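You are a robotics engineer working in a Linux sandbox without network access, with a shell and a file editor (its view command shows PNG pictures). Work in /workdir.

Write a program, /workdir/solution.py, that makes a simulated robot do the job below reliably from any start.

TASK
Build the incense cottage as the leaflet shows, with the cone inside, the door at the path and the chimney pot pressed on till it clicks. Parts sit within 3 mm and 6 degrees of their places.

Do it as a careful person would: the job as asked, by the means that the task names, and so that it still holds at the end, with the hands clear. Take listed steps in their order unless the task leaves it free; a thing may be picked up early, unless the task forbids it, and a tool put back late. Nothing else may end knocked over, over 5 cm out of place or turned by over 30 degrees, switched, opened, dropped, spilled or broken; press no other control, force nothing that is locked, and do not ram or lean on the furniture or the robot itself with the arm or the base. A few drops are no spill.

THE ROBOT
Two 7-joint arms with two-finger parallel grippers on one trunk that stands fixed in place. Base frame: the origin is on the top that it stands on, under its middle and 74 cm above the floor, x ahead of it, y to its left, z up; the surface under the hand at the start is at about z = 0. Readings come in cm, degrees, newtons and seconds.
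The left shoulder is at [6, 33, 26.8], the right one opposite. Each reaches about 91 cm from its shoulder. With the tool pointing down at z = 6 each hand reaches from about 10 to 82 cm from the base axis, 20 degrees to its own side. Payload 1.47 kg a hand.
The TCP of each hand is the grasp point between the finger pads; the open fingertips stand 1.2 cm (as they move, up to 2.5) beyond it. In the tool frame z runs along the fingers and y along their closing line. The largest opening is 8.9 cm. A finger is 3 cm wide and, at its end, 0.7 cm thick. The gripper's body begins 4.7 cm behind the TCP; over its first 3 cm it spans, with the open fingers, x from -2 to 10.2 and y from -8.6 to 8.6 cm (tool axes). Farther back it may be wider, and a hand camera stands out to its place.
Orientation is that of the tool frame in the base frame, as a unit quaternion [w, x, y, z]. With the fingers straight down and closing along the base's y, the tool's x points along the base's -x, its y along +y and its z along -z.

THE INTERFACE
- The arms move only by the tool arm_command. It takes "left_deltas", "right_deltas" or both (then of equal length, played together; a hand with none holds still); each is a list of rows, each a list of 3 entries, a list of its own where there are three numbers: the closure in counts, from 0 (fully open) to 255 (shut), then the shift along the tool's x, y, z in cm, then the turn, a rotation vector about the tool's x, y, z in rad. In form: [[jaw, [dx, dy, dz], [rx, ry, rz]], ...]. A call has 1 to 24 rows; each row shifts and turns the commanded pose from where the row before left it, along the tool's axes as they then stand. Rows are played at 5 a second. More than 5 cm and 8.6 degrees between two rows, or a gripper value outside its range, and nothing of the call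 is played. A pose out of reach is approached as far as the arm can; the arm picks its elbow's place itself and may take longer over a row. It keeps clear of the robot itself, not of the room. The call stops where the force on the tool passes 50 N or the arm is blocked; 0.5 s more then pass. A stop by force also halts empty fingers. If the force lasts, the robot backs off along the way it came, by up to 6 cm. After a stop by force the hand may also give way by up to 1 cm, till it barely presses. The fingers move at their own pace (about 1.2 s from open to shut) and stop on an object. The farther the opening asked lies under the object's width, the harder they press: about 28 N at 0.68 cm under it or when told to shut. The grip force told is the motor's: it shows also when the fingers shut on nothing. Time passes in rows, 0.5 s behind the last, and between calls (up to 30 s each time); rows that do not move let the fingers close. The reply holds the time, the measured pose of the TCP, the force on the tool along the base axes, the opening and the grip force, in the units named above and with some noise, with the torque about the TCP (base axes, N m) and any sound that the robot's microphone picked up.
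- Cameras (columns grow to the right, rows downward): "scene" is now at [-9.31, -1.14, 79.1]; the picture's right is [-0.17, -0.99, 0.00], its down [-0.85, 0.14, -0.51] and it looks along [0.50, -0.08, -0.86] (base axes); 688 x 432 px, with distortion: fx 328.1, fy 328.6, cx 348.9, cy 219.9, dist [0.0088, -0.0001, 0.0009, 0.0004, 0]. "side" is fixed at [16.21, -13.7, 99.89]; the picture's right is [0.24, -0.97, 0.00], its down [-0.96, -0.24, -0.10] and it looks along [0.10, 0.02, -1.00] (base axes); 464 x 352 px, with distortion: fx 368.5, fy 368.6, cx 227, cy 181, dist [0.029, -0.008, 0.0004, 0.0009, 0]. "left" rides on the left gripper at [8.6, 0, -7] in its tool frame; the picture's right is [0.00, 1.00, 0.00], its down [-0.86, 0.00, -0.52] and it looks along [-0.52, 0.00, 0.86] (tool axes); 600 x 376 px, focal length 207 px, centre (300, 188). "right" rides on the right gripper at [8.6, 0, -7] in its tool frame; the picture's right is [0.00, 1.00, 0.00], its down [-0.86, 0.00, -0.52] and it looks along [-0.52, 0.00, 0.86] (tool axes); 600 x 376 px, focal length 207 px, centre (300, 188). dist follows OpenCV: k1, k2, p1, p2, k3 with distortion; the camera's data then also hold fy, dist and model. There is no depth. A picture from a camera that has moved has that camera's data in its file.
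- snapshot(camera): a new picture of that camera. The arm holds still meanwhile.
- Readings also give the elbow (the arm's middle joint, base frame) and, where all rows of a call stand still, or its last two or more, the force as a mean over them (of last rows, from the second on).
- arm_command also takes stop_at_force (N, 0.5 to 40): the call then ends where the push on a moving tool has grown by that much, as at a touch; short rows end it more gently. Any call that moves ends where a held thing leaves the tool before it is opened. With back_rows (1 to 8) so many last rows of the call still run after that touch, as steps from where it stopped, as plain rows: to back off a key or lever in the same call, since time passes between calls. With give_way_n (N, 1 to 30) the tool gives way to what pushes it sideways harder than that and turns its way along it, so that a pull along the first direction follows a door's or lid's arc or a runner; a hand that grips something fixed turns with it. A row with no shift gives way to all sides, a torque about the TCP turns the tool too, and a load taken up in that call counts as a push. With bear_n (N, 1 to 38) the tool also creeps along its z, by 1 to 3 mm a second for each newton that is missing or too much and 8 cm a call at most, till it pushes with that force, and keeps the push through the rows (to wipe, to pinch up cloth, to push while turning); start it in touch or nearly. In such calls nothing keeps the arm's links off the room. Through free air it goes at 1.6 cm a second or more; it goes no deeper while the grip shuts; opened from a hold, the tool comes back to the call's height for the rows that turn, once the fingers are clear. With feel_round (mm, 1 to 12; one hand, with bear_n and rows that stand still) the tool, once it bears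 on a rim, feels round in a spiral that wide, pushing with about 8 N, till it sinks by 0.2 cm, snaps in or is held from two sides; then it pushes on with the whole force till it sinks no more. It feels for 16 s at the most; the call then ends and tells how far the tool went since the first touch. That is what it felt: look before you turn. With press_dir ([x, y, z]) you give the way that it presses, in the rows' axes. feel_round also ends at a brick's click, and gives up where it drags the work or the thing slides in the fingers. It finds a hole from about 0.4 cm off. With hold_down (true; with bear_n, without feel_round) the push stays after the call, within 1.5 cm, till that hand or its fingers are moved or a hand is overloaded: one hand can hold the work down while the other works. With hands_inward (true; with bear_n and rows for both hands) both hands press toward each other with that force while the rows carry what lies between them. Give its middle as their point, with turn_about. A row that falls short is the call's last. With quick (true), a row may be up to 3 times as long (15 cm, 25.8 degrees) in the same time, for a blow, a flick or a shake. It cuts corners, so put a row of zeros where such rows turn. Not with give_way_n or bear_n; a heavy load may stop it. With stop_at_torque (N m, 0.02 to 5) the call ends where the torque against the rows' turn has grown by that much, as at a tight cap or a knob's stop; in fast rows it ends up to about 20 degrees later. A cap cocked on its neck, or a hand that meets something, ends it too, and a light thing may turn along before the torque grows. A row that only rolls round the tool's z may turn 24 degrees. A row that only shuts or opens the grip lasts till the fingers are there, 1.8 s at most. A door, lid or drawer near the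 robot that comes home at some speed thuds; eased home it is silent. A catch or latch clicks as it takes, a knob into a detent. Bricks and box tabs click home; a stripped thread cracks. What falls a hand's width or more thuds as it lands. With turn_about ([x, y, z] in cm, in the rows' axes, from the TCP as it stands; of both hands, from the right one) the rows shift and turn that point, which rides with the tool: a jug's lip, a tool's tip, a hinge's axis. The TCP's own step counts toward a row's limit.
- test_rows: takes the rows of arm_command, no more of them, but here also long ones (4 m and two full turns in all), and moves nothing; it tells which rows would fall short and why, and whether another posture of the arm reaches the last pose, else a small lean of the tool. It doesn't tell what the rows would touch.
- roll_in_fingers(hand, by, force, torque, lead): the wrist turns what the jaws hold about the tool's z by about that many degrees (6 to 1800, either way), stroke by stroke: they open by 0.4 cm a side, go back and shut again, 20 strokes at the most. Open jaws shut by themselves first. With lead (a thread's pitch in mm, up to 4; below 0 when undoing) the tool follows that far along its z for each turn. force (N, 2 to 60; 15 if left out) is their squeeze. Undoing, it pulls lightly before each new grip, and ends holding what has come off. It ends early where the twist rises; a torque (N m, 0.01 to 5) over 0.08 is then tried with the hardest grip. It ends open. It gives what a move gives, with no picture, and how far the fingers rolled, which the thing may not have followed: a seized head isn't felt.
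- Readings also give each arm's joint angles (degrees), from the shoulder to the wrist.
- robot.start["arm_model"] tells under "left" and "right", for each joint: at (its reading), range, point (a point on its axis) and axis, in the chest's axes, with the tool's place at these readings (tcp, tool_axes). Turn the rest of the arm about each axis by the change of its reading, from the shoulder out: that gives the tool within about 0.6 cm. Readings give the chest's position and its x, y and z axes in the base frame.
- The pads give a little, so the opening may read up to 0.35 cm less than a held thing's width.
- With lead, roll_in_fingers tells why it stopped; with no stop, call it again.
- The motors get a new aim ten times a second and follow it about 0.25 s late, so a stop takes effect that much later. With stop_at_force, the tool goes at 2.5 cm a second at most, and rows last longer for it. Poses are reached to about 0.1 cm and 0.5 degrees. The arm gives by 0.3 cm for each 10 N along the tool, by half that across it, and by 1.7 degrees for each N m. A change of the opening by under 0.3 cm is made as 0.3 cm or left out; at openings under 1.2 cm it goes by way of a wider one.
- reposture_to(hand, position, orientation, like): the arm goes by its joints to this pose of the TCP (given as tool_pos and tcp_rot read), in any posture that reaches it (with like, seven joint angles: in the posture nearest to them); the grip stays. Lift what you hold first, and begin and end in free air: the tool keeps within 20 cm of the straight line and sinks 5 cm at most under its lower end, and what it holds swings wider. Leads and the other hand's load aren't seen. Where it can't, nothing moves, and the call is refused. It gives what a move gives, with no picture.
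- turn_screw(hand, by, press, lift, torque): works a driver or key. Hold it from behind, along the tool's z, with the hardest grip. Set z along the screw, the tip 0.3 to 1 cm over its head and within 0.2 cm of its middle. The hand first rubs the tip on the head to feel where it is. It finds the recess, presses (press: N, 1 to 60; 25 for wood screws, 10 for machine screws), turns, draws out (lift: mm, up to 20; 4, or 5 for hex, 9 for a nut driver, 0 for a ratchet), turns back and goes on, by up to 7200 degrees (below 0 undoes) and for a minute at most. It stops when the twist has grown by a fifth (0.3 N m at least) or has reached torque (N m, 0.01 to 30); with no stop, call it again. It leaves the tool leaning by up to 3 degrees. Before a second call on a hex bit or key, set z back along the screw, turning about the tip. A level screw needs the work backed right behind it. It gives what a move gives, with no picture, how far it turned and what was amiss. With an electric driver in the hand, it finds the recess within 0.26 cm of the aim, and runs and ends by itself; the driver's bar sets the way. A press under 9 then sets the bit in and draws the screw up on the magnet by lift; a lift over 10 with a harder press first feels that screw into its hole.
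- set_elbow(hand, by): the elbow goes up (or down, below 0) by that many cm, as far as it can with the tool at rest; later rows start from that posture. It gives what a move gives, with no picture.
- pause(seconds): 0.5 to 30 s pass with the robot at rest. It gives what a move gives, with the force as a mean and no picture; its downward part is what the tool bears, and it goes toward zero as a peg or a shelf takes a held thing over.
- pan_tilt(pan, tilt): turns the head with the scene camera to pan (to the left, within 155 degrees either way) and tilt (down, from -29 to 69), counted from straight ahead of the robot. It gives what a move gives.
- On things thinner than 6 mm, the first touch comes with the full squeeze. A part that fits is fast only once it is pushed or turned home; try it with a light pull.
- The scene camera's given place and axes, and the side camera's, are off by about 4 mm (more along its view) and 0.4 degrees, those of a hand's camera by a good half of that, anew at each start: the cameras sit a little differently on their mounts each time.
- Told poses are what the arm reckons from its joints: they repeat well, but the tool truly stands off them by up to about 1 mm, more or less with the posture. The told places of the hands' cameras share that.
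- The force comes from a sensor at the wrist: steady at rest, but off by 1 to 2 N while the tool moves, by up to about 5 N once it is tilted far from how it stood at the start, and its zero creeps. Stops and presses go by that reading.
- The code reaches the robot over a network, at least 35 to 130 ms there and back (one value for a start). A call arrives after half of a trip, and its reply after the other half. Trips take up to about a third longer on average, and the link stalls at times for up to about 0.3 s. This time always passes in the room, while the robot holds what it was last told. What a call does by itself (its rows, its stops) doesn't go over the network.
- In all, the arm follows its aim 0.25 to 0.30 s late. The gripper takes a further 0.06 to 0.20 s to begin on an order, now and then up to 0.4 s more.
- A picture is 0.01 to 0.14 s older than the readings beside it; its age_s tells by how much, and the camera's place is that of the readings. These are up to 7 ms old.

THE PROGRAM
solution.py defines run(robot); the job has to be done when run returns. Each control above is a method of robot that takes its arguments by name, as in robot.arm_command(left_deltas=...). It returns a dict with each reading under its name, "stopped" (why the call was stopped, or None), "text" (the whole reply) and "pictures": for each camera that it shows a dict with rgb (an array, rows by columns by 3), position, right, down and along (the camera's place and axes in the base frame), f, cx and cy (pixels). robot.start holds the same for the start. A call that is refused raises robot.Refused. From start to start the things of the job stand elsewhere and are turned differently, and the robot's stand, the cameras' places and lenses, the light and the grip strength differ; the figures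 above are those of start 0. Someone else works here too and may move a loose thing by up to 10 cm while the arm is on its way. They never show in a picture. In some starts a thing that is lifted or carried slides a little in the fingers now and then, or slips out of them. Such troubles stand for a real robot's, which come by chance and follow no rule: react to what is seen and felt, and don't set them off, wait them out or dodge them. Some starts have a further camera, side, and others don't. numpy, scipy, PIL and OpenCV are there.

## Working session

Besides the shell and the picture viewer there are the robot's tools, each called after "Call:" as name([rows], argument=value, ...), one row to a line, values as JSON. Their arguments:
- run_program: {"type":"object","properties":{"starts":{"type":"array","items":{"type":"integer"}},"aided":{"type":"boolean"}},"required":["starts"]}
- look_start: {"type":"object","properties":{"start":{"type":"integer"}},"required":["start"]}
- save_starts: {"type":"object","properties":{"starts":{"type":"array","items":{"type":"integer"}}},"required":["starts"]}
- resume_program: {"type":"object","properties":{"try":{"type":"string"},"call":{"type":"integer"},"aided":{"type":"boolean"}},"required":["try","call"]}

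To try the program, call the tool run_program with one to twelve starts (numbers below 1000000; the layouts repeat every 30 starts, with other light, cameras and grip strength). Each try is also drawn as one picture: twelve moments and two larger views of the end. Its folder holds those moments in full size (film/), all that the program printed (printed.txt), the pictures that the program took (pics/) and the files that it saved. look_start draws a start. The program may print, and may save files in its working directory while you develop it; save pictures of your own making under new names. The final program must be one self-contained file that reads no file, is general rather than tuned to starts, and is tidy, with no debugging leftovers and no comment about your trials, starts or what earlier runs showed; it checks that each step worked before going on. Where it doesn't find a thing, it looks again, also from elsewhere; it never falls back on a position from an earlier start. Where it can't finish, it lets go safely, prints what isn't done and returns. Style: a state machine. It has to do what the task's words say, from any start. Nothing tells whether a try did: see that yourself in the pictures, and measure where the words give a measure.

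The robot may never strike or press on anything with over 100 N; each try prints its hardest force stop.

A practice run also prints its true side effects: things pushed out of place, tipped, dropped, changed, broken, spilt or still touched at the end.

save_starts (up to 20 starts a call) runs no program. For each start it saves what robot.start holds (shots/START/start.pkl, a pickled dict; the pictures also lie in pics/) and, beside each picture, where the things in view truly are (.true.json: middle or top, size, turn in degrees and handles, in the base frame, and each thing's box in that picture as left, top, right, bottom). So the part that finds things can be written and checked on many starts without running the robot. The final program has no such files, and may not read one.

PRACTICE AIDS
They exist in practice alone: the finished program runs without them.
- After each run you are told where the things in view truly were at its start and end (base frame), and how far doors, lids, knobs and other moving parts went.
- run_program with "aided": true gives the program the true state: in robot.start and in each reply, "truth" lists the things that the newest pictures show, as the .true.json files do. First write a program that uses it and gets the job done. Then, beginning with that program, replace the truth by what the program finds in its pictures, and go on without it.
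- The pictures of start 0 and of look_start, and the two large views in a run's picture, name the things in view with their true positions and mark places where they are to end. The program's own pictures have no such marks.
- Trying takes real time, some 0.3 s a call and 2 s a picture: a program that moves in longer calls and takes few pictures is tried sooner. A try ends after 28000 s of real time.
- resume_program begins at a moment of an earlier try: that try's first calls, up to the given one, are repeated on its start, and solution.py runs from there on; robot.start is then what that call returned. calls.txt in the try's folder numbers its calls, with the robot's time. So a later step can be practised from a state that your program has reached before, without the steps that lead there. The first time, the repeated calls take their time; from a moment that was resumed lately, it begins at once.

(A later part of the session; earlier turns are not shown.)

```bash
cd /workdir && cat src/g_task.py
```

```text
# ------------------------------------------------------------------- the job

# How a held part may be off, along the pads, across them and upward.
SLID = (0.025, 0.1, 0.3, 0.01, 0.001, 0.015)
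SWUNG = (0.15, 0.1, 0.5, 0.01, 0.15, 0.015)

# Where a part is tried next when it meets a rim, along the pads and across them.
OFFSETS = [(0, 0), (0, 0), (0.15, 0), (-0.15, 0), (0, 0.15), (0, -0.15), (0.35, 0), (-0.35, 0)]


class Builder:
    """The state machine. Each state is a method that does one step, checks it, and gives the next state."""

    def __init__(self, robot):
        self.link = Link(robot)
        self.arm, self.idle_arm = Arm(self.link, "right"), Arm(self.link, "left")
        self.bench = Bench()
        self.planner = Planner(self.bench, self.arm)
        self.pictures = []
        self.part = self.grasp = self.seat = self.spin = self.gripped = self.in_hand = None
        self.holding = self.clicked = False
        self.tries = collections.Counter()

    def run(self):
        state = self.make_room
        while state:
            state = state()

    # ---- helpers

    def again(self, step, limit):
        """Count a try of this step for the present part; gives whether it is still allowed."""
        self.tries[self.part, step] += 1
        return self.tries[self.part, step] <= limit

    def way_to(self, goal):
        load = (self.part, self.in_hand) if self.holding else None
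        return self.planner.way(self.arm.aim, goal, self.arm.opening, load)

    def travel(self, goal):
        """Gives whether the hand got there."""
        stopped = self.arm.follow(self.way_to(goal), settle=True)
        if not stopped and apart(self.arm.tool, goal)[0] > 0.4:
            stopped = self.arm.follow([goal], settle=True)
        distance, angle = apart(self.arm.tool, goal)
        if stopped or distance > 0.6 or angle > 3:
            log("TRAVEL FAILED", stopped, distance, angle)
            self.arm.aim = self.arm.tool
            self.arm.leave_column()
            return False
        self.arm.keep_elbow_up()
        return True

    def go_home(self):
        """Bring the arm back to its usual posture: slanting grasps may leave it twisted."""
        self.arm.lift_to(24)
        self.travel(HOME)
        self.arm.untwist()

    def views_round(self, point, height, rolls=(50, 135, 220, 305)):
        """Tool poses for a look down at a point, from several sides."""
        x, y, _ = point - self.arm.shoulder
        turns = [pointing_down(np.degrees(np.arctan2(y, x)) + roll)
                 for roll in sorted(rolls, reverse=self.arm.polar(self.arm.aim)[3] > 180)]
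        views = [at_height(pose(point - 3 * turn[:, 0], turn), height) for turn in turns]
        return [self.planner.lifted_clear(view, self.arm.opening) for view in views]

    def high_views(self):
        """Tool poses for a look over the whole bench."""
        return [pose((x, self.bench.middle + y, HIGH), pointing_down(yaw)) for x, y, yaw in
                ((40, 0, 180), (36, -26, 150), (34, 20, 220), (34, -10, 100), (34, 10, 270))]

    def close_views(self):
        """Tool poses for a closer look at each quarter of the bench, from other sides with each search."""
        roll = 70 + (110 + 75 * self.tries[self.part, "survey"]) % 220
        return [view for x, y in ((24, -18), (44, -18), (44, 20), (24, 20))
                for view in self.views_round(np.array([x, self.bench.middle + y, 0]), 20, [roll])]

    def look_from(self, views):
        """Pictures from those of the views that the arm can take up."""
        for view in views:
            if self.arm.reaches(thin_way(self.way_to(view))) and self.travel(view):
                picture = self.arm.look()
                if self.holding:
                    picture.cover(self.part.shape, picture.tool @ inverse(self.in_hand), 15)
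                yield picture

    def rise(self, at):
        """How far over its grasp the fingers are clear of the part at this pose."""
        tips = lowest(hand(self.grasp.opening, False), at @ self.grasp.tool)
        return highest(self.part.shape, at) - tips + 2.5

    def hover(self):
        return max(7, self.rise(self.part.at))

    def measure(self, pictures):
        """Fit the part anew. Gives how far it is from where it was thought, or None if it is not there."""
        part, before = self.part, self.part.at
        if not self.bench.refit(part, pictures):
            return None
        if part.period == ROUND:
            part.at = pose(part.at[:3, 3], turn_onto(before[:3, 2], part.at[:3, 2]) @ before[:3, :3])
        return apart(before, part.at)[0]

    def still_holds(self):
        self.holding = self.arm.opening > self.grasp.width - 0.55
        return self.holding

    def place(self, step=pose()):
        """The tool's pose with the held part in its seat, or at a step of its entry."""
        return self.seat.at @ step @ self.spin @ self.in_hand

    def shortfall(self):
        return self.arm.tool[2, 3] - self.place()[2, 3]

    def pads(self):
        """A frame where the pads grip, with axes along them, across them, and upward."""
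        tool = self.arm.tool
        across = unit(tool[:3, 1] * (1, 1, 0))
        return pose(carry(tool, (tip_reach(self.arm.opening) - 0.8) * Z), np.column_stack([np.cross(across, Z), across, Z]))

    def held_pose(self, picture):
        """The held part's pose: as gripped, slid down or swung. The less it has moved, the likelier a fit is."""
        gripped, pads = picture.tool @ inverse(self.gripped), self.pads()
        slides = [raised(gripped, -z) for z in (0, 0.35, 0.7, 1.1, 1.5, 2.0)]
        swings = [nudged(at, pads, (0, 0, 0, 0, angle, 0)) for at in slides[::2] for angle in (-0.3, 0, 0.3)]
        rated = []
        for guesses, sigma, doubt in (slides, SLID, 0), (swings, SWUNG, 0.06):
            for guess in guesses:
                score, at = judge([picture], self.part.shape, [guess], (), sigma, pads)
                distance, angle = apart(at, gripped)
                rated.append((score - doubt - 0.06 * distance - 0.012 * angle, at))
        score, at = max(rated, key=first)
        log("in hand", round(score, 2), (pads[:3, :3].T @ (carry(at, self.part.shape.middle) - carry(gripped, self.part.shape.middle))).round(2), np.degrees(pads[:3, :3].T @ rotvec(at[:3, :3] @ gripped[:3, :3].T)).round(1))
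        return at

    # ---- states: getting to know the bench

    def make_room(self):
        """Lift both hands, and put the idle one aside."""
        idle = self.idle_arm
        self.arm.lift_to(HIGH)
        idle.lift_to(HIGH)
        idle.follow(idle.arc(idle.aim, pose((24, 64, HIGH), pointing_down(240))))
        return self.find_base

    def find_base(self):
        """Look down on the bench, from one place after another, till the base shows."""
        base = self.bench.base
        for picture in self.look_from(self.high_views()):
            picture.balance()
            base.at = base.seen = None
            self.bench.find(base, [picture])
            if base.at is not None:
                return self.calibrate
        return self.give_up("the base was not found")

    def calibrate(self):
        """Look at the base from four sides, to learn how the hand's camera sits."""
        arm, base = self.arm, self.bench.base
        pictures = list(self.look_from(self.views_round(base.at[:3, 3], 17)))
        others = self.bench.known(base)
        if len(pictures) > 2:
            at = calibrate(arm.camera, pictures, base.at, others)
            score = min(evidence([picture], BASE, at, others) or 0 for picture in pictures)
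            log("calibrated", arm.name, arm.camera.correction.round(3), arm.camera.grey.round(), round(score, 2))
            if score > FOUND:
                self.bench.move(base, at)
                self.pictures = pictures
                return self.survey
        arm.camera = Camera()
        return self.find_base if self.again("calibrate", 3) else self.give_up("the camera could not be calibrated")

    def survey(self):
        """Look over the bench and bring what is known up to date; look from more places while a thing is missing."""
        bench, pictures, held = self.bench, self.pictures, self.part if self.holding else None
        rounds = [self.high_views()[:3], self.high_views()[3:]]
        if held:
            held.at = held.last = None
        else:
            rounds += [self.views_round(self.arm.tool[:3, 3], 24), self.close_views()]
            self.go_home()
            self.arm.set_opening(FULL_OPENING)
        for views, reach in zip(rounds, (20, 20, np.inf, np.inf)):
            pictures += self.look_from(views)
            if not pictures:
                continue
            if bench.leaflet_foot is None:
                bench.find_leaflet(pictures)
            bench.update(pictures, held, reach)
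            if all(thing.at is not None or thing is held for thing in [bench.base, *bench.parts]):
                break
        self.pictures = []
        if bench.base.at is None:
            return self.give_up("the base was not found")
        return self.carry if held else self.choose

    # ---- states: fetching a part

    def choose(self):
        """Take up the next part in the leaflet's order."""
        self.part = next((part for part in self.bench.parts if not part.placed or (part.shape is POT and not self.clicked)), None)
        if self.part is None:
            return self.inspect
        if self.part.placed:
            return self.press
        if not self.again("choose", 16):
            return self.give_up(f"the {self.part.name} could not be put in place")
        if self.part.at is None:
            return self.survey if self.again("survey", 3) else self.give_up(f"the {self.part.name} was not found")
        return self.plan if self.part.upright and not self.part.near_seat else self.examine

    def examine(self):
        """Look from close by at a part that has fallen, or may have left its seat, to learn just how it lies."""
        part = self.part
        middle = carry(part.at, part.shape.middle)
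        pictures = list(self.look_from(self.views_round(middle, middle[2] + 12)))
        if pictures and part.near_seat and self.bench.refit(self.bench.base, pictures) and self.bench.check_seat(part, pictures):
            return self.choose
        if pictures:
            self.bench.find_fallen(part, pictures, 2.5)
        self.pictures = pictures
        return self.survey if part.at is None else self.plan

    def plan(self):
        """Choose a grasp and a seat such that the arm reaches both where the part is and where it goes."""
        part, arm = self.part, self.arm
        if part.period == ROUND:
            self.bench.square_up(part)
        plan = self.again("plan", 60) and self.planner.plan(part)
        if not plan:
            return self.drag
        _, self.grasp, self.seat, self.spin = plan
        self.in_hand = self.grasp.tool
        pick = part.at @ self.in_hand
        over = raised(pick, self.hover())
        there = thin_way(self.planner.way(arm.aim, over, self.grasp.opening)) + descent(pick, self.hover())
        back = thin_way(self.planner.way(over, self.place(self.seat.entry[0]), self.grasp.width, (part, self.in_hand), False))
        log("option", round(plan.cost, 1), self.seat.host.name, self.seat.at[:3, 3].round(), "makeshift" * self.grasp.makeshift, "tilts", round(between(pick[:3, 2], -Z)), round(between(self.place()[:3, 2], -Z)), "rolls", arm.polar(pick)[3].round(), arm.polar(self.place())[3].round())
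        if arm.reaches(there + back + [self.place()]):
            return self.approach
        self.planner.failed.append(self.place() if arm.reaches(there) else pick)
        return self.plan

    def drag(self):
        """No grasp has room where the part lies: drag it into the open under the shut fingertips."""
        part, arm = self.part, self.arm
        arm.set_opening(0)
        for start, end in self.planner.drags(part)[:10] if self.again("drag", 4) else ():
            over = raised(start, part.shape.radius + 2)
            log("DRAG", start[:3, 3].round(1), end[:3, 3].round(1))
            if arm.reaches(thin_way(self.way_to(over)) + [start, end]) and self.travel(over):
                arm.follow([raised(start, -1)], step=0.3, stop_at_force=3)
                if apart(arm.tool, start)[0] < 1.2:
                    arm.wipe((end - start)[:3, 3])
                log("dragged", arm.tool[:3, 3], arm.force)
                arm.follow([at_height(arm.aim, over[2, 3])], step=1)
                self.planner.failed += [start, end]
                self.bench.move(part, None)
                self.pictures = []
                return self.survey
        return self.give_up(f"the hand cannot get at the {part.name}")

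    def approach(self):
        """Hover over the part and measure it from there."""
        part, arm = self.part, self.arm
        pick = part.at @ self.grasp.tool
        arrived = self.travel(raised(pick, self.hover()))
        if arrived:
            arm.set_opening(self.grasp.opening)
        if not (arrived and arm.reaches(descent(pick, self.hover()))):
            log("NO DESCENT")
            self.planner.failed.append(pick)
            arm.leave_column()
            return self.choose
        self.pictures = ([] if part.upright else self.pictures) + [arm.look()]
        moved = self.measure(self.pictures)
        if moved is None:
            self.planner.failed.append(pick)
            self.bench.move(part, None)
            self.pictures = []
            return self.survey
        return self.take if moved < 0.6 else self.choose

    def take(self):
        """Go down round the part, measure it once more, grip it and lift it."""
        part, arm = self.part, self.arm
        pick = part.at @ self.grasp.tool
        over = raised(pick, self.rise(part.at))
        stopped = (arm.follow([at_height(pick, arm.aim[2, 3]), raised(over, -1.5)], step=1.5)
                   or arm.follow([pick], step=0.4, settle=True, stop_at_force=6))
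        moved = None if stopped else self.measure(self.pictures + [arm.look()])
        self.pictures = []
        if moved is not None and moved < 0.5:
            pick = part.at @ self.grasp.tool
            if apart(pick, arm.tool)[0] > 0.12:
                arm.follow([pick], step=0.2, settle=True, stop_at_force=6)
            self.gripped = self.in_hand = inverse(part.at) @ arm.tool
            arm.set_opening(0)
            log("gripped", arm.opening, arm.reading("ft_force"), (inverse(self.in_hand) @ self.grasp.tool)[:3, 3].round(3))
            if -0.45 < arm.opening - self.grasp.width < 0.25:
                self.holding, self.clicked = True, self.clicked and part.shape is not POT
                self.tries[part, "insert"] = 0
                arm.follow([raised(arm.aim, 1.5)], step=0.5)
                return self.carry
            arm.set_opening(self.grasp.opening)
        log("TAKE FAILED", stopped, moved)
        self.planner.failed.append(pick)
        self.bench.move(part, None)
        if arm.follow([over]):
            arm.leave_column()
        return self.survey

    def carry(self):
        """Bring the part to just over its seat."""
        if not self.still_holds():
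            return self.lost
        arrived = self.seat.host.at is not None and self.travel(self.place(self.seat.entry[0]))
        if not self.still_holds():
            return self.lost
        if arrived:
            return self.align
        return self.survey if self.again("carry", 3) else self.give_up(f"the {self.part.name} could not be brought over")

    def lost(self):
        """The part has slipped out: let it come to rest, then look for it."""
        log("LOST", self.part.name, self.arm.tool[:3, 3])
        self.part.at, self.part.last, self.part.seen = None, None, self.arm.tool[:3, 3]
        self.link.call("pause", seconds=2)
        return self.survey

    # ---- states: fitting a part

    def align(self):
        """Measure the seat, and how the part sits in the fingers."""
        part, bench = self.part, self.bench
        picture = self.arm.look()
        part.at = picture.tool @ inverse(self.in_hand)
        hosts = [bench.base] * (self.seat is part.seat) + [self.seat.host] * (self.seat.host.shape in (ROOF, *RACKS))
        if any(bench.refit(host, [picture]) is False for host in hosts):
            return self.survey if self.again("align", 3) else self.give_up(f"the seat of the {part.name} is not seen")
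        self.in_hand = inverse(self.held_pose(picture)) @ picture.tool
        return self.insert

    def insert(self):
        """Lower the part till it touches, and feel whether it went in."""
        part, arm, seat = self.part, self.arm, self.seat
        offset = self.pads()[:3, :3] @ (*OFFSETS[self.tries[part, "insert"]], 0)
        above, *entry, place = [shifted(self.place(step), offset) for step in [*seat.entry, pose()]]
        self.link.heard.clear()
        arm.follow([above], step=1, settle=True)
        if not arm.follow(entry, step=0.25, turn=1.5, settle=True, stop_at_force=4):
            arm.follow([raised(place, 1.2), raised(place, -1.8)], step=0.16, stop_at_force=6)
        log("insert short", (self.pads()[:3, :3].T @ (arm.tool[:3, 3] - place[:3, 3])).round(2), self.link.heard)
        if self.still_holds() and seat.firm and SEATED < self.shortfall() < 1.4:
            arm.feel_round()
            log("FELT", (self.pads()[:3, :3].T @ (arm.tool[:3, 3] - place[:3, 3])).round(2))
        self.clicked |= part.shape is POT and "snap" in self.link.heard
        if not self.still_holds():
            return self.lost
        if abs(self.shortfall()) < SEATED or seat.host is self.bench.table:
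            return self.release
        return self.settle if self.shortfall() < 2 else self.retry

    def settle(self):
        """The hand stopped too high or too low: look whether the part is in its seat, and has slid in the fingers."""
        goal = self.seat.at @ self.spin
        score, at = judge([self.arm.look()], self.part.shape, [raised(goal, z) for z in (0, 0.4, 0.85)],
                          self.bench.known(self.part), SWUNG, self.pads())
        log("over seat", round(score, 2), (self.pads()[:3, :3].T @ (at[:3, 3] - goal[:3, 3])).round(2))
        return self.release if score > STILL_THERE and apart(at, goal)[0] < 1.5 * SEATED else self.retry

    def retry(self):
        """Lift the part off, to try a little aside."""
        above = self.place(self.seat.entry[0])
        self.arm.follow([at_height(self.arm.aim, above[2, 3]), above], step=1, settle=True)
        if not self.still_holds():
            return self.lost
        return self.align if self.again("insert", len(OFFSETS) - 1) else self.give_up(f"the {self.part.name} does not go in")

    def release(self):
        """Let go and draw back."""
        part, arm, seat = self.part, self.arm, self.seat
        arm.set_opening(self.grasp.opening)
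        self.holding = False
        self.bench.move(part, seat.at @ self.spin)
        arm.follow([raised(arm.aim, self.rise(part.at))], step=1.5, settle=True)
        return self.verify

    def verify(self):
        """Look at the part from two sides, to see that it stands in its seat, and its neighbours in theirs."""
        part, arm, bench = self.part, self.arm, self.bench
        roll, middle = arm.polar(arm.aim)[3], carry(part.at, part.shape.middle)
        views = self.views_round(middle, middle[2] + 11, [roll + 70 * np.sign(180 - roll)])
        pictures = [arm.look(), *self.look_from(views)]
        if self.seat is not part.seat:
            self.go_home()
            return self.choose if bench.refit(part, pictures) else self.survey
        bench.refit(bench.base, pictures)
        bench.check_built(pictures)
        bench.check_seat(part, pictures)
        return self.choose

    def press(self):
        """Press the pot on with the shut fingertips, harder and harder, till it clicks."""
        part, arm = self.part, self.arm
        top = pose(carry(part.at, (POT.corners[:, 2].max() + tip_reach(0)) * Z), pointing_down(yaw_and_lean(arm.aim)[0]))
        self.travel(raised(top, 2.5))
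        arm.set_opening(0)
        arm.follow([raised(top, 0.7)], step=1, settle=True)
        self.link.heard.clear()
        idle = arm.force
        arm.follow([raised(top, -0.5)], step=0.12, stop_at_force=3)
        touch = arm.tool
        while not self.link.heard and (arm.force - idle)[2] < 40 and arm.aim[2, 3] > top[2, 3] - 3.5:
            drift = (arm.tool - touch)[:3, 3] * (1, 1, 0)
            stopped = arm.follow([shifted(arm.aim, -0.2 * Z - 0.7 * drift)], step=0.1)
            log("press", (arm.tool - top)[:3, 3].round(2), arm.force - idle, self.link.heard)
            if stopped:
                break
        self.clicked = "snap" in self.link.heard
        arm.follow([at_height(top, arm.aim[2, 3] + 1.5), raised(top, 3)], step=0.5, settle=True)
        return self.choose if self.clicked or self.again("press", 2) else self.give_up("the chimney pot did not click")

    # ---- states: the end

    def inspect(self):
        """Look at the cottage from two sides; a part that is not in its place is fitted anew."""
        bench = self.bench
        self.arm.lift_to(24)
        self.arm.set_opening(FULL_OPENING)
        pictures = list(self.look_from(self.views_round(bench.base.at[:3, 3], 24, (90, 180, 270))))
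        if not pictures or not bench.refit(bench.base, pictures):
            return self.survey if self.again("inspect", 2) else self.give_up("the cottage could not be looked over")
        bench.check_built(pictures)
        return self.finish if all(part.placed for part in bench.parts) else self.choose

    def give_up(self, why):
        """Set down what is held, and say what is left undone."""
        arm = self.arm
        if self.holding:
            self.part.at = arm.tool @ inverse(self.in_hand)
            for seat in itertools.islice(self.planner.free_places(self.part, [self.part.at[:3, :3]]), 10):
                over = raised(seat.at @ self.in_hand, self.part.shape.radius + 1)
                if arm.reaches(thin_way(self.way_to(over))) and self.travel(over):
                    break
            arm.follow([at_height(arm.aim, 0)], step=0.4, stop_at_force=5)
            arm.set_opening(self.grasp.opening)
        left = [part.name for part in self.bench.parts if not part.placed]
        print(f"Not done: {why}." + (f" Not in place: {', '.join(left)}." if left else ""))
        return self.finish

    def finish(self):
        self.arm.lift_to(HIGH)
        return None


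def run(robot):
    Builder(robot).run()
```

```bash
cd /workdir && cat src/e_bench.py
```

```text
# ----------------------------------------------------------------- the bench

ROUND = 10


class Thing:
    """A thing on the bench. It looks the same after a turn by period.

    at is its pose, where that is known; else last is its pose when it went missing, if it may still be there.
    seen is where its middle was seen last.
    """

    def __init__(self, name, shape, period, at=None):
        self.name, self.shape, self.period, self.at = name, shape, period, at
        self.last = self.seen = None
        self.placed = False

    @property
    def upright(self):
        return between(self.at[:3, 2], Z) < 1e-1

    def spins(self, step=None):
        return [flat(0, 0, 0, yaw) for yaw in range(0, 360, step or self.period)]

    def rests(self):
        """The poses in which it may be found standing, at x = y = 0."""
        return [flat(0, 0, RACK_TOP if self.shape in TABS else 0, yaw) for yaw in range(0, min(self.period, 180), 10)]

    def tumbles(self):
        """Poses of all kinds, with its middle over x = y = 0, in which it may have come to rest after a fall."""
        shape = self.shape
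        if shape in TABS:
            period = 90 if shape in OPENINGS else 360
            level = [rot(Z, yaw) @ rot(X, 90) for yaw in range(0, period, 10)]
            leaning = [rot(Z, yaw) @ rot(X, lean) @ rot(Y, spin) for lean in (0, 22, 45, 68)
                       for yaw in range(0, 360 if lean else 180, 20) for spin in range(0, period, 45)]
            rests = [*itertools.product(level, (0, 2.2, 8.8)), *itertools.product(leaning, (0, 1.2, 2.4))]
        else:
            turns = [rot(Z, yaw) @ rot(X, lean) @ rot(Z, spin) for lean in (0, 20, 45, 70, 90, 120, 150, 180)
                     for yaw in range(0, 360, 20 if lean % 180 else 360)
                     for spin in range(0, self.period, 45 if lean % 180 else 15)]
            rests = itertools.product(turns, np.arange(0, 10, 2.2) if shape is ROOF else np.arange(0, 16, 0.8))
        return [resting(shape, turn, (0, 0, z)) for turn, z in rests]

    def flips(self):
        """Turns about its middle after which its outline is much the same."""
        turns = [rot(Y, angle) for angle in (90, 180, 270) if self.shape in (CUP, POT, *OPENINGS)]
        turns += [rot(X, angle) for angle in (90, 270) if self.shape in (CUP, POT)]
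        return [pose()] + [pose(self.shape.middle, turn) @ pose(-self.shape.middle) for turn in turns]


STRAIGHT = [(0, 0, 2.3, 0), (0, 0, 1.6, 0)]
CORNER_BY_CORNER = [(0, 0, 8.6, 0), (-0.3, 0, 7.8, 8), (-0.3, 0, 6.6, 8), (0.2, 0, 6.6, 8), (0.3, 0, 6.0, 0),
                    (0, 0, 5.7, 0), (0, 0, 1.6, 0)]


def from_aside(y):
    return [(0, y, 8.6, 0), (0, y, 1.6, 0), (0, 0, 1.6, 0)]


class Seat:
    """A place for a part on a host. The part comes in through the entry's steps: x, y, z and a lean about y."""

    def __init__(self, host, local, entry=STRAIGHT):
        self.host, self.local = host, local
        level = inverse(local) @ flat(*local[:3, 3], yaw_of(local))
        self.entry = [level @ pose((x, y, z), rot(Y, lean)) @ inverse(level) for x, y, z, lean in entry]

    @property
    def at(self):
        return self.host.at @ self.local

    @property
    def firm(self):
        """Whether it is a hole in the base or in a rack, whose rim bears being rubbed on."""
        return self.host.shape in (BASE, *RACKS) and self.local[2, 3] <= BASE_TOP


class Part(Thing):
    """A part with its seat in the cottage. It is gripped across width, the fingertips at the height tips."""

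    def __init__(self, name, shape, period, seat, width, tips):
        super().__init__(name, shape, period)
        self.seat, self.width, self.tips = seat, width, tips

    @property
    def near_seat(self):
        return self.seat.host.at is not None and norm(self.at[:3, 3] - self.seat.at[:3, 3]) < 2


SURE, FOUND, LIKELY, STILL_THERE = 0.75, 0.6, 0.5, 0.45
SEATED = 0.3

# How far the kit's stretch of the bench goes to each side of the base.
STRETCH = 33


def is_free(shape, at, others):
    """Whether none of the other things is in the way of this pose."""
    points = carry(at, shape.middle + 0.7 * (thin_out(shape.skin, 60) - shape.middle))
    return all((other.depth(carry(inverse(other_at), points)) < 0.1).mean() < 0.35 for other, other_at in others)


def is_borne(shape, at, others):
    """Whether this pose touches the table or one of the other things."""
    return lowest(shape, at) < 0.6 or any(gap(shape, at, *other) < 0.6 for other in others)


def judge(pictures, shape, guesses, others, sigma, frame=None):
    """Fit a shape from each of the guesses; gives the best evidence (0 if nothing is seen), and that pose."""
    fits = [fit(pictures, shape, guess, others, sigma, frame) for guess in guesses]
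    return max(((evidence(pictures, shape, at, others) or 0, at) for at in fits), key=first, default=(0, None))


class Bench:
    """What is known of the things on the bench. The parts are listed in the leaflet's order."""

    def __init__(self):
        self.table = Thing("table", TABLE, 360, pose())
        self.base = base = Thing("base", BASE, 360)
        self.racks = [Thing("rack", shape, 360) for shape in RACKS]
        self.leaflet_foot = None
        x, y = HOUSE

        def on_base(name, shape, u, v, yaw, entry=STRAIGHT, tips=3.9):
            return Part(name, shape, 180, Seat(base, flat(u, v, BASE_TOP, yaw), entry), THICK, tips)

        cup = Part("burner cup", CUP, ROUND, Seat(base, flat(x, y, BASE_TOP - 0.9, 0)), 2.76, 1.1)
        roof = Part("roof", ROOF, 180, Seat(base, flat(x, y, BASE_TOP + WALL_HEIGHT - 0.6, 0)), 2.6, 4.5)
        self.parts = [
            cup,
            Part("incense cone", CONE, ROUND, Seat(cup, flat(0, 0, 1.5, 0)), 1.4, 0.95),
            on_base("two-window wall", WINDOW_WALL, x, y + 3.55, 0),
            on_base("outer end wall", END_WALL, x - 4.75, y, 90, from_aside(0.3)),
            on_base("inner end wall", END_WALL, x + 4.75, y, 90, from_aside(-0.3)),
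            on_base("door wall", DOOR_WALL, x, y - 3.55, 0, CORNER_BY_CORNER),
            roof,
            Part("chimney pot", POT, ROUND, Seat(roof, flat(0, 0, 6.4, 0)), 2.4, 0.5),
            on_base("short fir", SHORT_FIR, 7.6, -2.5, 0, tips=2.6),
            on_base("tall fir", TALL_FIR, 6.8, 4.0, 0, tips=4.4)]
        self.things = [base, *self.racks, *self.parts]

    @property
    def middle(self):
        """The y of the kit's middle; till the base is found, that of the arm's home."""
        return (HOME if self.base.at is None else self.base.at)[1, 3]

    def known(self, *but):
        """Shape and pose of each thing whose pose is known, but for some."""
        return [(thing.shape, thing.at) for thing in self.things if thing.at is not None and thing not in but]

    def leaflet(self):
        return [(LEAFLET, pose((self.leaflet_foot, 0, 0)))] if self.leaflet_foot else []

    def obstacles(self, *but):
        missing = [thing for thing in self.things if thing.at is None and thing.last is not None and thing not in but]
        return self.known(*but) + [(thing.shape, thing.last) for thing in missing] + self.leaflet()

    def unknown(self):
        """The stretches of bench on both sides of the kit, where other things may stand."""
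        ys = [y for shape, at in self.known() for y in carry(at, shape.corners)[:, 1]] or [0]
        right, left = np.clip([min(ys) - 2, max(ys) + 2], self.middle - STRETCH, self.middle + STRETCH)
        return [(UNKNOWN, flat(30, left, 0, 0)), (UNKNOWN, flat(30, right, 0, 180))]

    def move(self, thing, at):
        """Note a thing's new pose, or None; the parts that are built onto it go along."""
        thing.at, thing.last = at, thing.last if thing.at is None else thing.at
        if at is not None:
            thing.seen = carry(at, thing.shape.middle)
        for part in self.parts:
            if part.placed and part.seat.host is thing:
                self.move(part, None if at is None else part.seat.at)

    def square_up(self, part):
        """Spin a round part's frame so that its grasps run along and across the nearest straight thing."""
        _, at = min(((shape.depth(carry(inverse(at), part.at[:3, 3])), at) for shape, at in self.known(part)
                     if shape not in (CUP, CONE, POT)), key=first)
        part.at = part.at @ flat(0, 0, 0, yaw_of(inverse(part.at) @ at))

    def refit(self, thing, pictures):
        """Look for a thing near its last pose. Gives whether it is there, or None if that place is not in view.

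        Heights are measured only where the pictures can tell them: of a wide thing, or from several places.
        """
        others = self.known(thing)
        unmoved = evidence(pictures, thing.shape, thing.at, others)
        if unmoved is None:
            return None
        sigma = ANYHOW if not thing.upright else UPRIGHT if thing is self.base or len(pictures) > 1 else STANDING
        score, at = judge(pictures, thing.shape, [thing.at], others, sigma)
        log("refit", thing.name, round(score, 2), (at[:3, 3] - thing.at[:3, 3]).round(2), round(apart(at, thing.at)[1], 1))
        if score > STILL_THERE:
            self.move(thing, at)
        return score > STILL_THERE or unmoved > FOUND

    def search(self, thing, pictures, rests, sigma, count, reach):
        """Likely poses of a thing on the bench, within reach of where it was last seen."""
        low, high = (-4, self.middle - STRETCH - 4), ((self.leaflet_foot or 64) + 1, self.middle + STRETCH + 4)
        if thing.seen is not None:
            low, high = np.maximum(low, thing.seen[:2] - reach), np.minimum(high, thing.seen[:2] + reach)
        others = self.known(thing) + ROBOT
        poses = Search(pictures, thing.shape, others + self.leaflet()).poses(rests, low, high, sigma, count)
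        return [at for at in poses if is_free(thing.shape, at, others)]

    def find(self, thing, pictures, reach=np.inf):
        """Search for a thing that stands. Other missing parts of its colour that turn up are noted too."""
        rivals = [thing] if thing is self.base else [p for p in self.parts if p.shape.colour == thing.shape.colour]
        for guess in self.search(thing, pictures, thing.rests(), STANDING, 3 + len(rivals), reach):
            missing = {other.shape: other for other in reversed(rivals) if other.at is None}
            if missing and is_free(thing.shape, guess, self.known()):
                guesses = [guess @ spin for spin in thing.spins(180)] if thing.period == 360 else [guess]
                score, at, shape = max(((*judge(pictures, shape, guesses, self.known(), UPRIGHT), shape)
                                        for shape in missing), key=first)
                log("candidate", thing.name, round(score, 2), at[:3, 3].round(1))
                if score > (FOUND if missing[shape].seen is None else SURE) and is_free(shape, at, self.known()):
                    self.move(missing[shape], at)

    def find_fallen(self, part, pictures, reach):
        """Search for a part that may lie in any way. The farther from where it was seen, the plainer it has to show."""
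        shape, others = part.shape, self.known(part)
        guesses = self.search(part, pictures[-5:], part.tumbles(), ANYHOW, 8, reach)
        guesses += [at for at in (part.at, part.last) if at is not None][:1]
        fits = [judge(pictures, shape, [guess @ flip], others, ANYHOW) for guess in guesses for flip in part.flips()]
        score, at = max(((score - 0.006 * max(0, norm(at[:2, 3] - part.seen[:2]) - 12), at)
                         for score, at in fits if is_borne(shape, at, others)), key=first, default=(0, None))
        log("fallen", part.name, round(score, 2), at is not None and (carry(at, part.shape.middle).round(1), round(between(at[:3, 2], Z))))
        self.move(part, at if score > LIKELY else None)

    def check_seat(self, part, pictures):
        """Whether a part is in its seat. If it is not, its pose is measured anew, as far as that can be done."""
        goal, others = part.seat.at, self.known(part)
        seated = judge(pictures, part.shape, [goal], others, IN_SEAT)[0]
        guesses = [goal @ pose(0.5 * Z, rot(Y, lean)) for lean in (-15, 0, 15)] + [goal]
        score, at = judge(pictures, part.shape, guesses, others, ANYHOW)
        distance = norm(carry(at, part.shape.middle) - carry(goal, part.shape.middle))
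        close = distance < SEATED and between(at[:3, 2], Z) < 5
        part.placed = seated > STILL_THERE and (close or seated > score - 0.08)
        log("seat" if part.placed else "UNSEATED", part.name, round(seated, 2), round(score, 2), round(distance, 2), round(between(at[:3, 2], Z), 1))
        self.move(part, at if score > STILL_THERE and not part.placed else goal)
        return part.placed

    def check_built(self, pictures):
        """Check the parts that are built in, as far as they show.

        The cup lies hidden round the cone, and a roof that sits well vouches for all that is under it.
        """
        for part in reversed(self.parts[1:]):
            if part.placed and part.at is not None and evidence(pictures, part.shape, part.at, self.known(part)) is not None:
                if self.check_seat(part, pictures) and part.shape is ROOF:
                    break

    def sort_walls(self, walls, pictures):
        """Tell these walls apart by their faces: of the poses found, each gets the one that matches best."""
        places = [wall.at for wall in walls if wall.at is not None]
        matches = [face_match(pictures, at, [known for known in self.known() if known[1] is not at]) for at in places]
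        log("faces", [np.round(list(m.values()), 2) for m in matches])
        order = max(itertools.permutations(walls, len(places)),
                    key=lambda order: sum(match[wall.shape] for wall, match in zip(order, matches)))
        for wall in walls:
            self.move(wall, places[order.index(wall)] if wall in order else None)
        for wall in order:
            self.refit(wall, pictures)

    def find_rack(self, rack, pictures):
        """A rack is sought under the plates that stand in it."""
        guesses = [flat(*part.at[:2, 3], 0, yaw_of(part.at)) @ spin @ pose(-y * Y)
                   for part in self.parts if part.shape in TABS and part.at is not None and part.upright and not part.placed
                   for y, length in RACKS[rack.shape] if 0 < length - TABS[part.shape] < 0.3 for spin in part.spins()]
        votes = [sum(distance < 1 and angle < 20 for distance, angle in (apart(a, b) for b in guesses)) for a in guesses]
        score, at = judge(pictures, rack.shape, [g for g, v in zip(guesses, votes) if v == max(votes)], self.known(), UPRIGHT)
        log("rack", votes, round(score, 2))
        if score > STILL_THERE:
            rack.at = at

    def update(self, pictures, held=None, reach=np.inf):
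        """Check all things against the pictures, and search for those that are missing."""
        for thing in self.things:
            if thing.at is not None and not thing.placed and self.refit(thing, pictures) is False:
                self.move(thing, None)
        if self.base.at is None:
            self.find(self.base, pictures)
        self.check_built(pictures)
        missing = [part for part in self.parts if part.at is None and part is not held and self.base.at is not None]
        for part in sorted(missing, key=lambda part: -part.shape.radius):
            part.placed = False
            if part.at is None:
                self.find(part, pictures, reach)
        self.sort_walls([part for part in missing if part.shape in OPENINGS], pictures)
        for part in missing:
            if part.at is None and part.seen is not None:
                self.find_fallen(part, pictures, reach)
        for rack in self.racks:
            if rack.at is None:
                self.find_rack(rack, pictures)

    def find_leaflet(self, pictures):
        """The leaflet's foot is where the bench turns pale, beyond the base."""
        xs = np.arange(carry(self.base.at, BASE.corners)[:, 0].max() + 2, 70, 0.25)
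        points = np.array([[(x, self.base.at[1, 3] + y, 0) for y in range(-12, 13)] for x in xs])
        pale, seen = 0, 0
        for picture in pictures:
            pixels = picture.project(points)
            pale = pale + (picture.at(picture.colour("pale"), pixels) * picture.shows(pixels)).sum(axis=1)
            seen = seen + picture.shows(pixels).sum(axis=1)
        beyond = np.flatnonzero(pale > 0.4 * seen + 1)
        self.leaflet_foot = xs[beyond[0]] if len(beyond) else xs[-1]
```

```bash
cd /workdir && cat src/d_motion.py src/b_kit.py; cat dev/sub.py; python3 -c "import ast;ast.parse(open('/tmp/e.py').read())"
```

```text
# -------------------------------------------------------------------- moving

DOWN = np.diag([-1.0, 1.0, -1.0])
STILL = [0.0, 0.0, 0.0]
WRIST, KNUCKLE_OFFSET, KNUCKLE_RADIUS = 24.7, 7.6, 5.5


def pointing_down(yaw):
    return rot(Z, yaw) @ DOWN


HIGH = 33.0
HOME, HOME_POSTURE = pose((36, -12, HIGH), pointing_down(200)), [-9, -28, 36, 123, 16, 80, -1]


def tilt_of(at):
    return between(at[:3, 2], -Z)


def yaw_and_lean(at):
    """Split a tool's orientation into a yaw and, after it, a lean about a level axis (a rotation vector)."""
    axis = np.cross(-Z, at[:3, 2])
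    lean = unit(axis) * np.radians(tilt_of(at))
    return yaw_of(Rotation.from_rotvec(-lean).as_matrix() @ at[:3, :3] @ DOWN), lean


def blend(a, b, share):
    turn = Rotation.from_rotvec(share * rotvec(a[:3, :3].T @ b[:3, :3])).as_matrix()
    return pose(a[:3, 3] + share * (b[:3, 3] - a[:3, 3]), a[:3, :3] @ turn)


def at_height(at, z):
    return shifted(at, (z - at[2, 3]) * Z)


def raised(at, by):
    return shifted(at, by * Z)


def descent(goal, height):
    return [raised(goal, z) for z in np.linspace(height, 0, 5)[1:]]


def thin_way(poses):
    return [poses[k] for k in np.unique(np.linspace(0, len(poses) - 1, 8).round().astype(int))]


class Link:
    """The robot, its latest readings, and the sounds that it has heard."""

    def __init__(self, robot):
        self.robot, self.readings = robot, robot.start
        self.heard = []

    def call(self, control, **arguments):
        self.readings = getattr(self.robot, control)(**arguments)
        self.heard += re.findall("[a-z]+", str(self.readings.get("heard") or ""))
        return self.readings


class Arm:
    """One arm with its hand and camera. aim is the pose that it was last told."""

    def __init__(self, link, name):
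        self.link, self.name = link, name
        self.side = 1 if name == "left" else -1
        self.shoulder = np.array([6.0, 33.0 * self.side, 26.8])
        self.camera = Camera()
        self.aim = self.tool
        self.jaw = 0
        self.settled = False

    def reading(self, what):
        return self.link.readings[f"{self.name}_{what}"]

    @property
    def tool(self):
        w, x, y, z = self.reading("tcp_rot")
        return pose(self.reading("tool_pos"), Rotation.from_quat([x, y, z, w]).as_matrix())

    @property
    def opening(self):
        return self.reading("opening")

    @property
    def force(self):
        return np.array(self.reading("ft_force"))

    def rows(self, start, poses, step, turn):
        """Rows that lead from start through the poses, none longer than step and turn."""
        rows = []
        for goal in poses:
            distance, angle = apart(start, goal)
            count = max(1, int(np.ceil(max(distance / step, angle / turn) - 1e-6)))
            way = [blend(start, goal, k / count) for k in range(count + 1)]
            for a, b in zip(way, way[1:]):
                move = inverse(a) @ b
                rows.append([self.jaw, move[:3, 3].tolist(), rotvec(move[:3, :3]).tolist()])
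            start = goal
        return rows

    def play(self, rows, **options):
        return self.link.call("arm_command", **{self.name + "_deltas": rows}, **options)

    def follow(self, poses, step=3.0, turn=8.0, settle=False, **options):
        """Move through the poses. Gives why the move was stopped, or None."""
        rows = self.rows(self.aim, poses, step, turn) + [[self.jaw, STILL, STILL]] * (2 if settle else 0)
        for k in range(0, len(rows), 24):
            stopped = self.play(rows[k:k + 24], **options)["stopped"]
            if stopped:
                self.aim, self.settled = self.tool, False
                return stopped
        self.aim, self.settled = poses[-1], settle
        distance, angle = apart(self.aim, self.tool)
        if distance > 1.4 + 0.06 * norm(self.force) or angle > 6:
            log("SHORT", round(distance, 2), round(angle, 1))
            self.aim = self.tool
            return "fell short"
        if settle and angle < 2:
            self.aim = blend(self.aim, self.tool, 0.6)
        return None

    def feel_round(self):
        """Feel for the hole with a held part that bears on its rim."""
        self.play([[self.jaw, STILL, STILL]] * 2, bear_n=8, feel_round=4, press_dir=(-self.tool[2, :3]).tolist())
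        self.aim, self.settled = self.tool, False

    def wipe(self, shift):
        """Move by this shift while bearing down lightly."""
        self.play(self.rows(self.aim, [shifted(self.aim, shift)], 0.5, 1), bear_n=5)
        self.aim, self.settled = self.tool, False

    def lift_to(self, z):
        self.follow([at_height(self.aim, max(z, self.aim[2, 3]))])

    def keep_elbow_up(self):
        if self.reading("elbow")[2] < 40:
            with contextlib.suppress(self.link.robot.Refused):
                self.link.call("set_elbow", hand=self.name, by=20)
                log("SET elbow", self.reading("elbow"))

    def untwist(self):
        """Go by the joints to the home posture, if the hand is high up and the arm has drifted from that posture."""
        if self.tool[2, 3] > 23 and np.abs(np.subtract(self.reading("joint angles"), HOME_POSTURE)).max() > 40:
            log("UNTWIST", self.reading("joint angles"))
            with contextlib.suppress(self.link.robot.Refused):
                self.link.call("reposture_to", hand=self.name, position=HOME[:3, 3].tolist(), like=HOME_POSTURE,
                               orientation=np.roll(Rotation.from_matrix(HOME[:3, :3]).as_quat(), 1).tolist())
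                self.aim, self.settled = self.tool, False

    def leave_column(self):
        """Draw away from the arm's own column: close by it, the arm goes neither up nor down."""
        out = (self.tool[:3, 3] - self.shoulder) * (1, 1, 0)
        if norm(out) < 14:
            self.follow([shifted(self.tool, 1.5 * (unit(out) + Z))])

    def set_opening(self, opening):
        self.jaw = int(np.clip(round(255 * (1 - opening / FULL_OPENING)), 0, 255))
        self.play([[self.jaw, STILL, STILL]])

    def look(self):
        if not self.settled:
            self.link.call("pause", seconds=0.5)
            self.settled = True
        data = self.link.robot.snapshot(camera=self.name)["pictures"][self.name]
        return Picture(data, self.camera, self.tool, self.opening)

    def polar(self, at):
        """A tool pose seen from the shoulder: bearing, radius and height of the wrist, roll, and lean.

        Roll is the tool's yaw less the bearing; the last joint allows it from about 0 to 360.
        """
        yaw, lean = yaw_and_lean(at)
        wrist = at[:3, 3] - WRIST * at[:3, 2] - self.shoulder
        bearing = np.degrees(np.arctan2(wrist[1], wrist[0]))
        return np.array([bearing, norm(wrist[:2]), at[2, 3], (yaw - bearing) % 360, *lean])

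    def arc(self, start, goal, from_here=True):
        """Poses from start to goal that swing round the shoulder and keep the last joint within its range."""
        a, b = self.polar(start), self.polar(goal)
        if from_here:
            a[3] -= 360 * round((a[3] - 180 - self.side * self.reading("joint angles")[6]) / 360)
        turn = abs(b[0] + b[3] - a[0] - a[3]) + np.degrees(norm(b[4:] - a[4:]))
        count = int(max(apart(start, goal)[0] / 2.7, turn / 7.5)) + 1
        poses = []
        for k in range(1, count + 1):
            bearing, radius, z, roll, *lean = a + (b - a) * k / count
            axes = Rotation.from_rotvec(lean).as_matrix() @ pointing_down(bearing + roll)
            poses.append(at_height(pose(self.shoulder + radius * rot(Z, bearing)[:, 0] + WRIST * axes[:, 2], axes), z))
        return poses

    def knuckle(self, at):
        """The middle of the wrist's joint, which stands out from the tool's axis toward the shoulder."""
        wrist = at[:3, 3] - WRIST * at[:3, 2]
        inward = (self.shoulder - wrist) * (1, 1, 0)
        return wrist + KNUCKLE_OFFSET * unit(inward - (inward @ at[:3, 2]) * at[:3, 2])

    def strain(self, at):
        """A cost for how near a pose is to the ends of the arm's reach or of the last joint's range."""
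        stretch = norm(at[:3, 3] - WRIST * at[:3, 2] - self.shoulder)
        folded = np.interp(tilt_of(at), (30, 45), (20.5, 28))
        radius = norm((at[:3, 3] - self.shoulder)[:2])
        off_middle = abs(self.polar(at)[3] - 170)
        return ((max(0, stretch - 64) ** 2 + max(0, 26 - stretch) ** 2) / 12 + 2 * max(0, folded - stretch) ** 2
                + max(0, 15 - radius) ** 2 / 3 + max(0, off_middle - 125) ** 2 / 150)

    def reaches(self, poses):
        """Whether the arm can follow these poses from where it is."""
        rows = self.rows(self.aim, poses, 100, 100)
        try:
            return "fall short" not in self.link.robot.test_rows(**{self.name + "_deltas": rows})["text"]
        except self.link.robot.Refused:
            return False


# ------------------------------------------------------------------- the kit
# Walls and firs lie in their x-z plane, with z = 0 at the shoulder above the tab.

THICK, TAB, WALL_HEIGHT = 0.9, 0.85, 6.6
BASE_TOP, RACK_TOP = 2.4, 2.0
HOUSE = (-3.2, 1.4)


def tab(width):
    return box(-width / 2, width / 2, -THICK / 2, THICK / 2, -TAB, 0)


def wall(width, tab_width, openings):
    marks = [([(x0, side * THICK / 2, z0), (x1, side * THICK / 2, z0), (x1, side * THICK / 2, z1),
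               (x0, side * THICK / 2, z1)], side * Y) for x0, x1, z0, z1 in openings for side in (-1, 1)]
    return Shape("pale", [box(-width / 2, width / 2, -THICK / 2, THICK / 2, 0, WALL_HEIGHT), tab(tab_width)], marks)


def panes(middle):
    return [(middle + a, middle + b, z0, z1)
            for a, b in ((-1.15, -0.2), (0.2, 1.15)) for z0, z1 in ((2.5, 3.6), (4.0, 5.1))]


def fir(half, height, tab_width):
    tiers = [plate([(s * w * half, z * height) for w, z in ((low, z0), (high, z1)) for s in (-1, 1)], THICK)
             for low, high, z0, z1 in ((1.0, 0.5, 0, 0.32), (0.76, 0.32, 0.32, 0.645), (0.54, 0.095, 0.645, 1))]
    return Shape("green", tiers + [tab(tab_width)], step=0.2)


def base_shape():
    outline = [(a * x, b * y) for a in (-1, 1) for b in (-1, 1) for x, y in ((9.7, 7.5), (10.5, 6.7))]
    x, y = HOUSE
    slots = [(x, y + 3.55, 5.7, 1), (x, y - 3.55, 5.7, 1), (x + 4.75, y, 1, 4.1), (x - 4.75, y, 1, 4.1),
             (6.8, 4.0, 2.3, 1), (7.6, -2.5, 1.5, 1)]
    stones = [(-3.2, -3.7, 2, 0.9), (-2.9, -5.0, 2, 0.9), (-3.3, -6.3, 2, 0.9)]
    marks = [oblong(*slot, BASE_TOP) for slot in slots + stones] + [circle(1.46, BASE_TOP, x, y)]
    return Shape("pale", [Solid([(a, b, z) for a, b in outline for z in (0, BASE_TOP)])],
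                 [(mark, Z) for mark in marks], step=0.35)


def rack_shape(slots):
    return Shape(None, [box(-5, 5, -8, 8, 0, RACK_TOP)],
                 [(oblong(0, y, length, 1, RACK_TOP), Z) for y, length in slots], step=0.4)


def roof_shape():
    gable = [(x, s * y, z) for x in (-5.7, 5.7) for s in (-1, 1) for y, z in ((4.62, 0.68), (4.62, 1.05), (0, 3.95))]
    return Shape("red", [Solid(gable), box(-4.2, 4.2, -3.0, 3.0, 0, 0.7), box(-1.3, 1.3, -1.3, 1.3, 2.9, 6.37),
                         turned((0.79, 6.37), (0.79, 7.05), (0.52, 7.25))])


BASE = base_shape()
CUP = Shape("gold", [turned((1.25, 0), (1.37, 0.12), (1.37, 2.2))], [(circle(0.96, 2.21), Z)])
CONE = Shape("purple", [turned((0.66, 0), (0.78, 0.12), (0.78, 0.67), (0.3, 3.4))], step=0.15)
POT = Shape("orange", [turned((1.07, 0), (1.07, 2.0)), turned((1.05, 1.85), (1.2, 2.35), (1.2, 2.48))],
            [(circle(0.8, 2.5), Z), (circle(0.8, -0.01), -Z)])
ROOF = roof_shape()
WINDOWS, DOOR = panes(-2.05) + panes(2.05), [(-1.2, 1.2, 0.3, 4.85), (-3.35, -2.05, 3.1, 4.8), (2.05, 3.35, 3.1, 4.8)]
WINDOW_WALL, DOOR_WALL, END_WALL = wall(8.4, 5.6, WINDOWS), wall(8.4, 5.6, DOOR), wall(8.0, 4.0, panes(0))
OPENINGS = {WINDOW_WALL: WINDOWS, DOOR_WALL: DOOR, END_WALL: panes(0)}
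TALL_FIR = fir(2.3, 8.8, 2.2)
SHORT_FIR = fir(1.8, 5.8, 1.4)
TABS = {WINDOW_WALL: 5.6, DOOR_WALL: 5.6, END_WALL: 4.0, TALL_FIR: 2.2, SHORT_FIR: 1.4}
RACK_SLOTS = ((-5.2, 5.7), (0, 5.7), (5.2, 2.3)), ((-5.2, 4.1), (0, 4.1), (5.2, 1.5))
RACKS = {rack_shape(slots): slots for slots in RACK_SLOTS}

# What else is in the way: the table, the leaflet, unknown things beside the kit, and the robot itself.
TABLE = Shape(None, [box(-100, 100, -100, 100, -5, 0)], step=50)
LEAFLET = Shape(None, [plate([(0, 0), (12, 26.5), (20, 26.5), (20, 0)], 140)], step=6)
UNKNOWN = Shape(None, [box(-30, 30, 0, 40, 0, 12)], step=6)
POLE = Shape(None, [turned((8, 0), (8, 19)), box(-12, 3, -3, 3, 0, 60)], step=4)
COLUMN = Shape("pale", [turned((6.4, 0), (6.4, 1.5)), turned((5.2, 0), (5.2, 30))], step=3)
ROBOT = [(POLE, pose()), (COLUMN, pose((6, 33, 0))), (COLUMN, pose((6, -33, 0)))]
KEEP_OUT = Shape(None, [turned((7.4, 0), (7.4, 12))], step=3), pose((6, -33, 0))

# ----------------------------------------------------------------- the hands

FULL_OPENING = 8.9


def tip_reach(opening):
    """How far beyond the TCP the fingertips stand: the fingers swing on links of 5.5 cm."""
    return np.sqrt(5.5 ** 2 - (opening / 2 - 0.9) ** 2) - 3.0


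@functools.lru_cache(maxsize=None)
def hand_shape(millimetres, camera):
    """Fingers, links and housing in the tool frame, with or without the camera on its bracket."""
    tip, half = tip_reach(millimetres / 10), millimetres / 20
    solids = [Solid([(a * x, b * y, z) for a in (-1, 1) for b in (-1, 1)
                     for x, y, z in ((2.7, 5.2, -6.3), (3.9, 5.6, -13.0), (4.3, 4.3, -29.0))])]
    for side in (-1, 1):
        for width, outline in (
                (1.55, [(half, tip), (half + 0.7, tip), (half + 0.7, tip - 4.3), (half, tip - 4.3)]),
                (0.9, [(half, tip - 0.9), (half + 1.25, tip - 0.9), (half + 1.25, tip - 4.3), (half, tip - 4.3)]),
                (1.5, [(half + 0.2, tip - 4.1), (half + 1.6, tip - 3.9), (half + 3.6, tip - 5.7),
                       (half + 3.9, tip - 6.6), (5.2, -9.6), (1.2, -7.4)])):
            solids.append(Solid([(x, side * y, z) for x in (-width, width) for y, z in outline]))
    if camera:
        solids += [box(7.0, 10.8, -2.2, 2.2, -10.0, -6.0), box(3.0, 9.0, -1.0, 1.0, -14.0, -8.0),
                   box(-6.5, -3.5, -1.5, 1.5, -14.0, -9.0)]
    return Shape(None, solids, step=0.5)


def hand(opening, camera=True):
    return hand_shape(int(round(np.clip(opening, 0, FULL_OPENING) * 10)), camera)
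def sub(path,*pairs):
    s=open('/workdir/src/'+path).read()
    for a,b in pairs:
        assert s.count(a)==1,(path,s.count(a),a)
        s=s.replace(a,b)
    open('/workdir/src/'+path,'w').write(s)Traceback (most recent call last):
  File "<string>", line 1, in <module>
    import ast;ast.parse(open('/tmp/e.py').read())
               ~~~~~~~~~^^^^^^^^^^^^^^^^^^^^^^^^^^
    return compile(source, filename, mode, flags,
                   _feature_version=feature_version, optimize=optimize)
  File "<unknown>", line 78
    ""","""round(1))
        ^^^^^^^^^^^^
SyntaxError: invalid syntax. Perhaps you forgot a comma?
```

```bash
cd /workdir && sed -n 66,82p /tmp/e.py | cat -A | cut -c1-260
```

```text
"""),$
('''        """Measure the seat, and how the part sits in the fingers."""''','''        """Measure how the part sits in the fingers, and the seat, unless the camera looks along the table."""'''),$
("if any(bench.refit(host, [picture]) is False for host in hosts):","if tilt_of(picture.eye) < 66 and any(bench.refit(host, [picture]) is False for host in hosts):"),$
("""        self.in_hand = inverse(self.held_pose(picture)) @ picture.tool$
        return self.insert$
""","""        score, at = self.held_pose(picture)$
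        self.in_hand = inverse(at) @ picture.tool$
        return self.insert if score > 0.2 or not self.tries[part, "insert"] else self.start_over$
"""),$
('''        """The held part's pose: as gripped, slid down or swung. The less it has moved, the likelier a fit is."""''','''        """The held part's score and pose: as gripped, slid down or swung. The less it has moved, the likelier."""'''),$
("""round(1))$
        return at$
""","""round(1))$
        return score, at$
$
    def set_down(self):$
        """Lower the held part onto a free place of the table, and let go."""$
```

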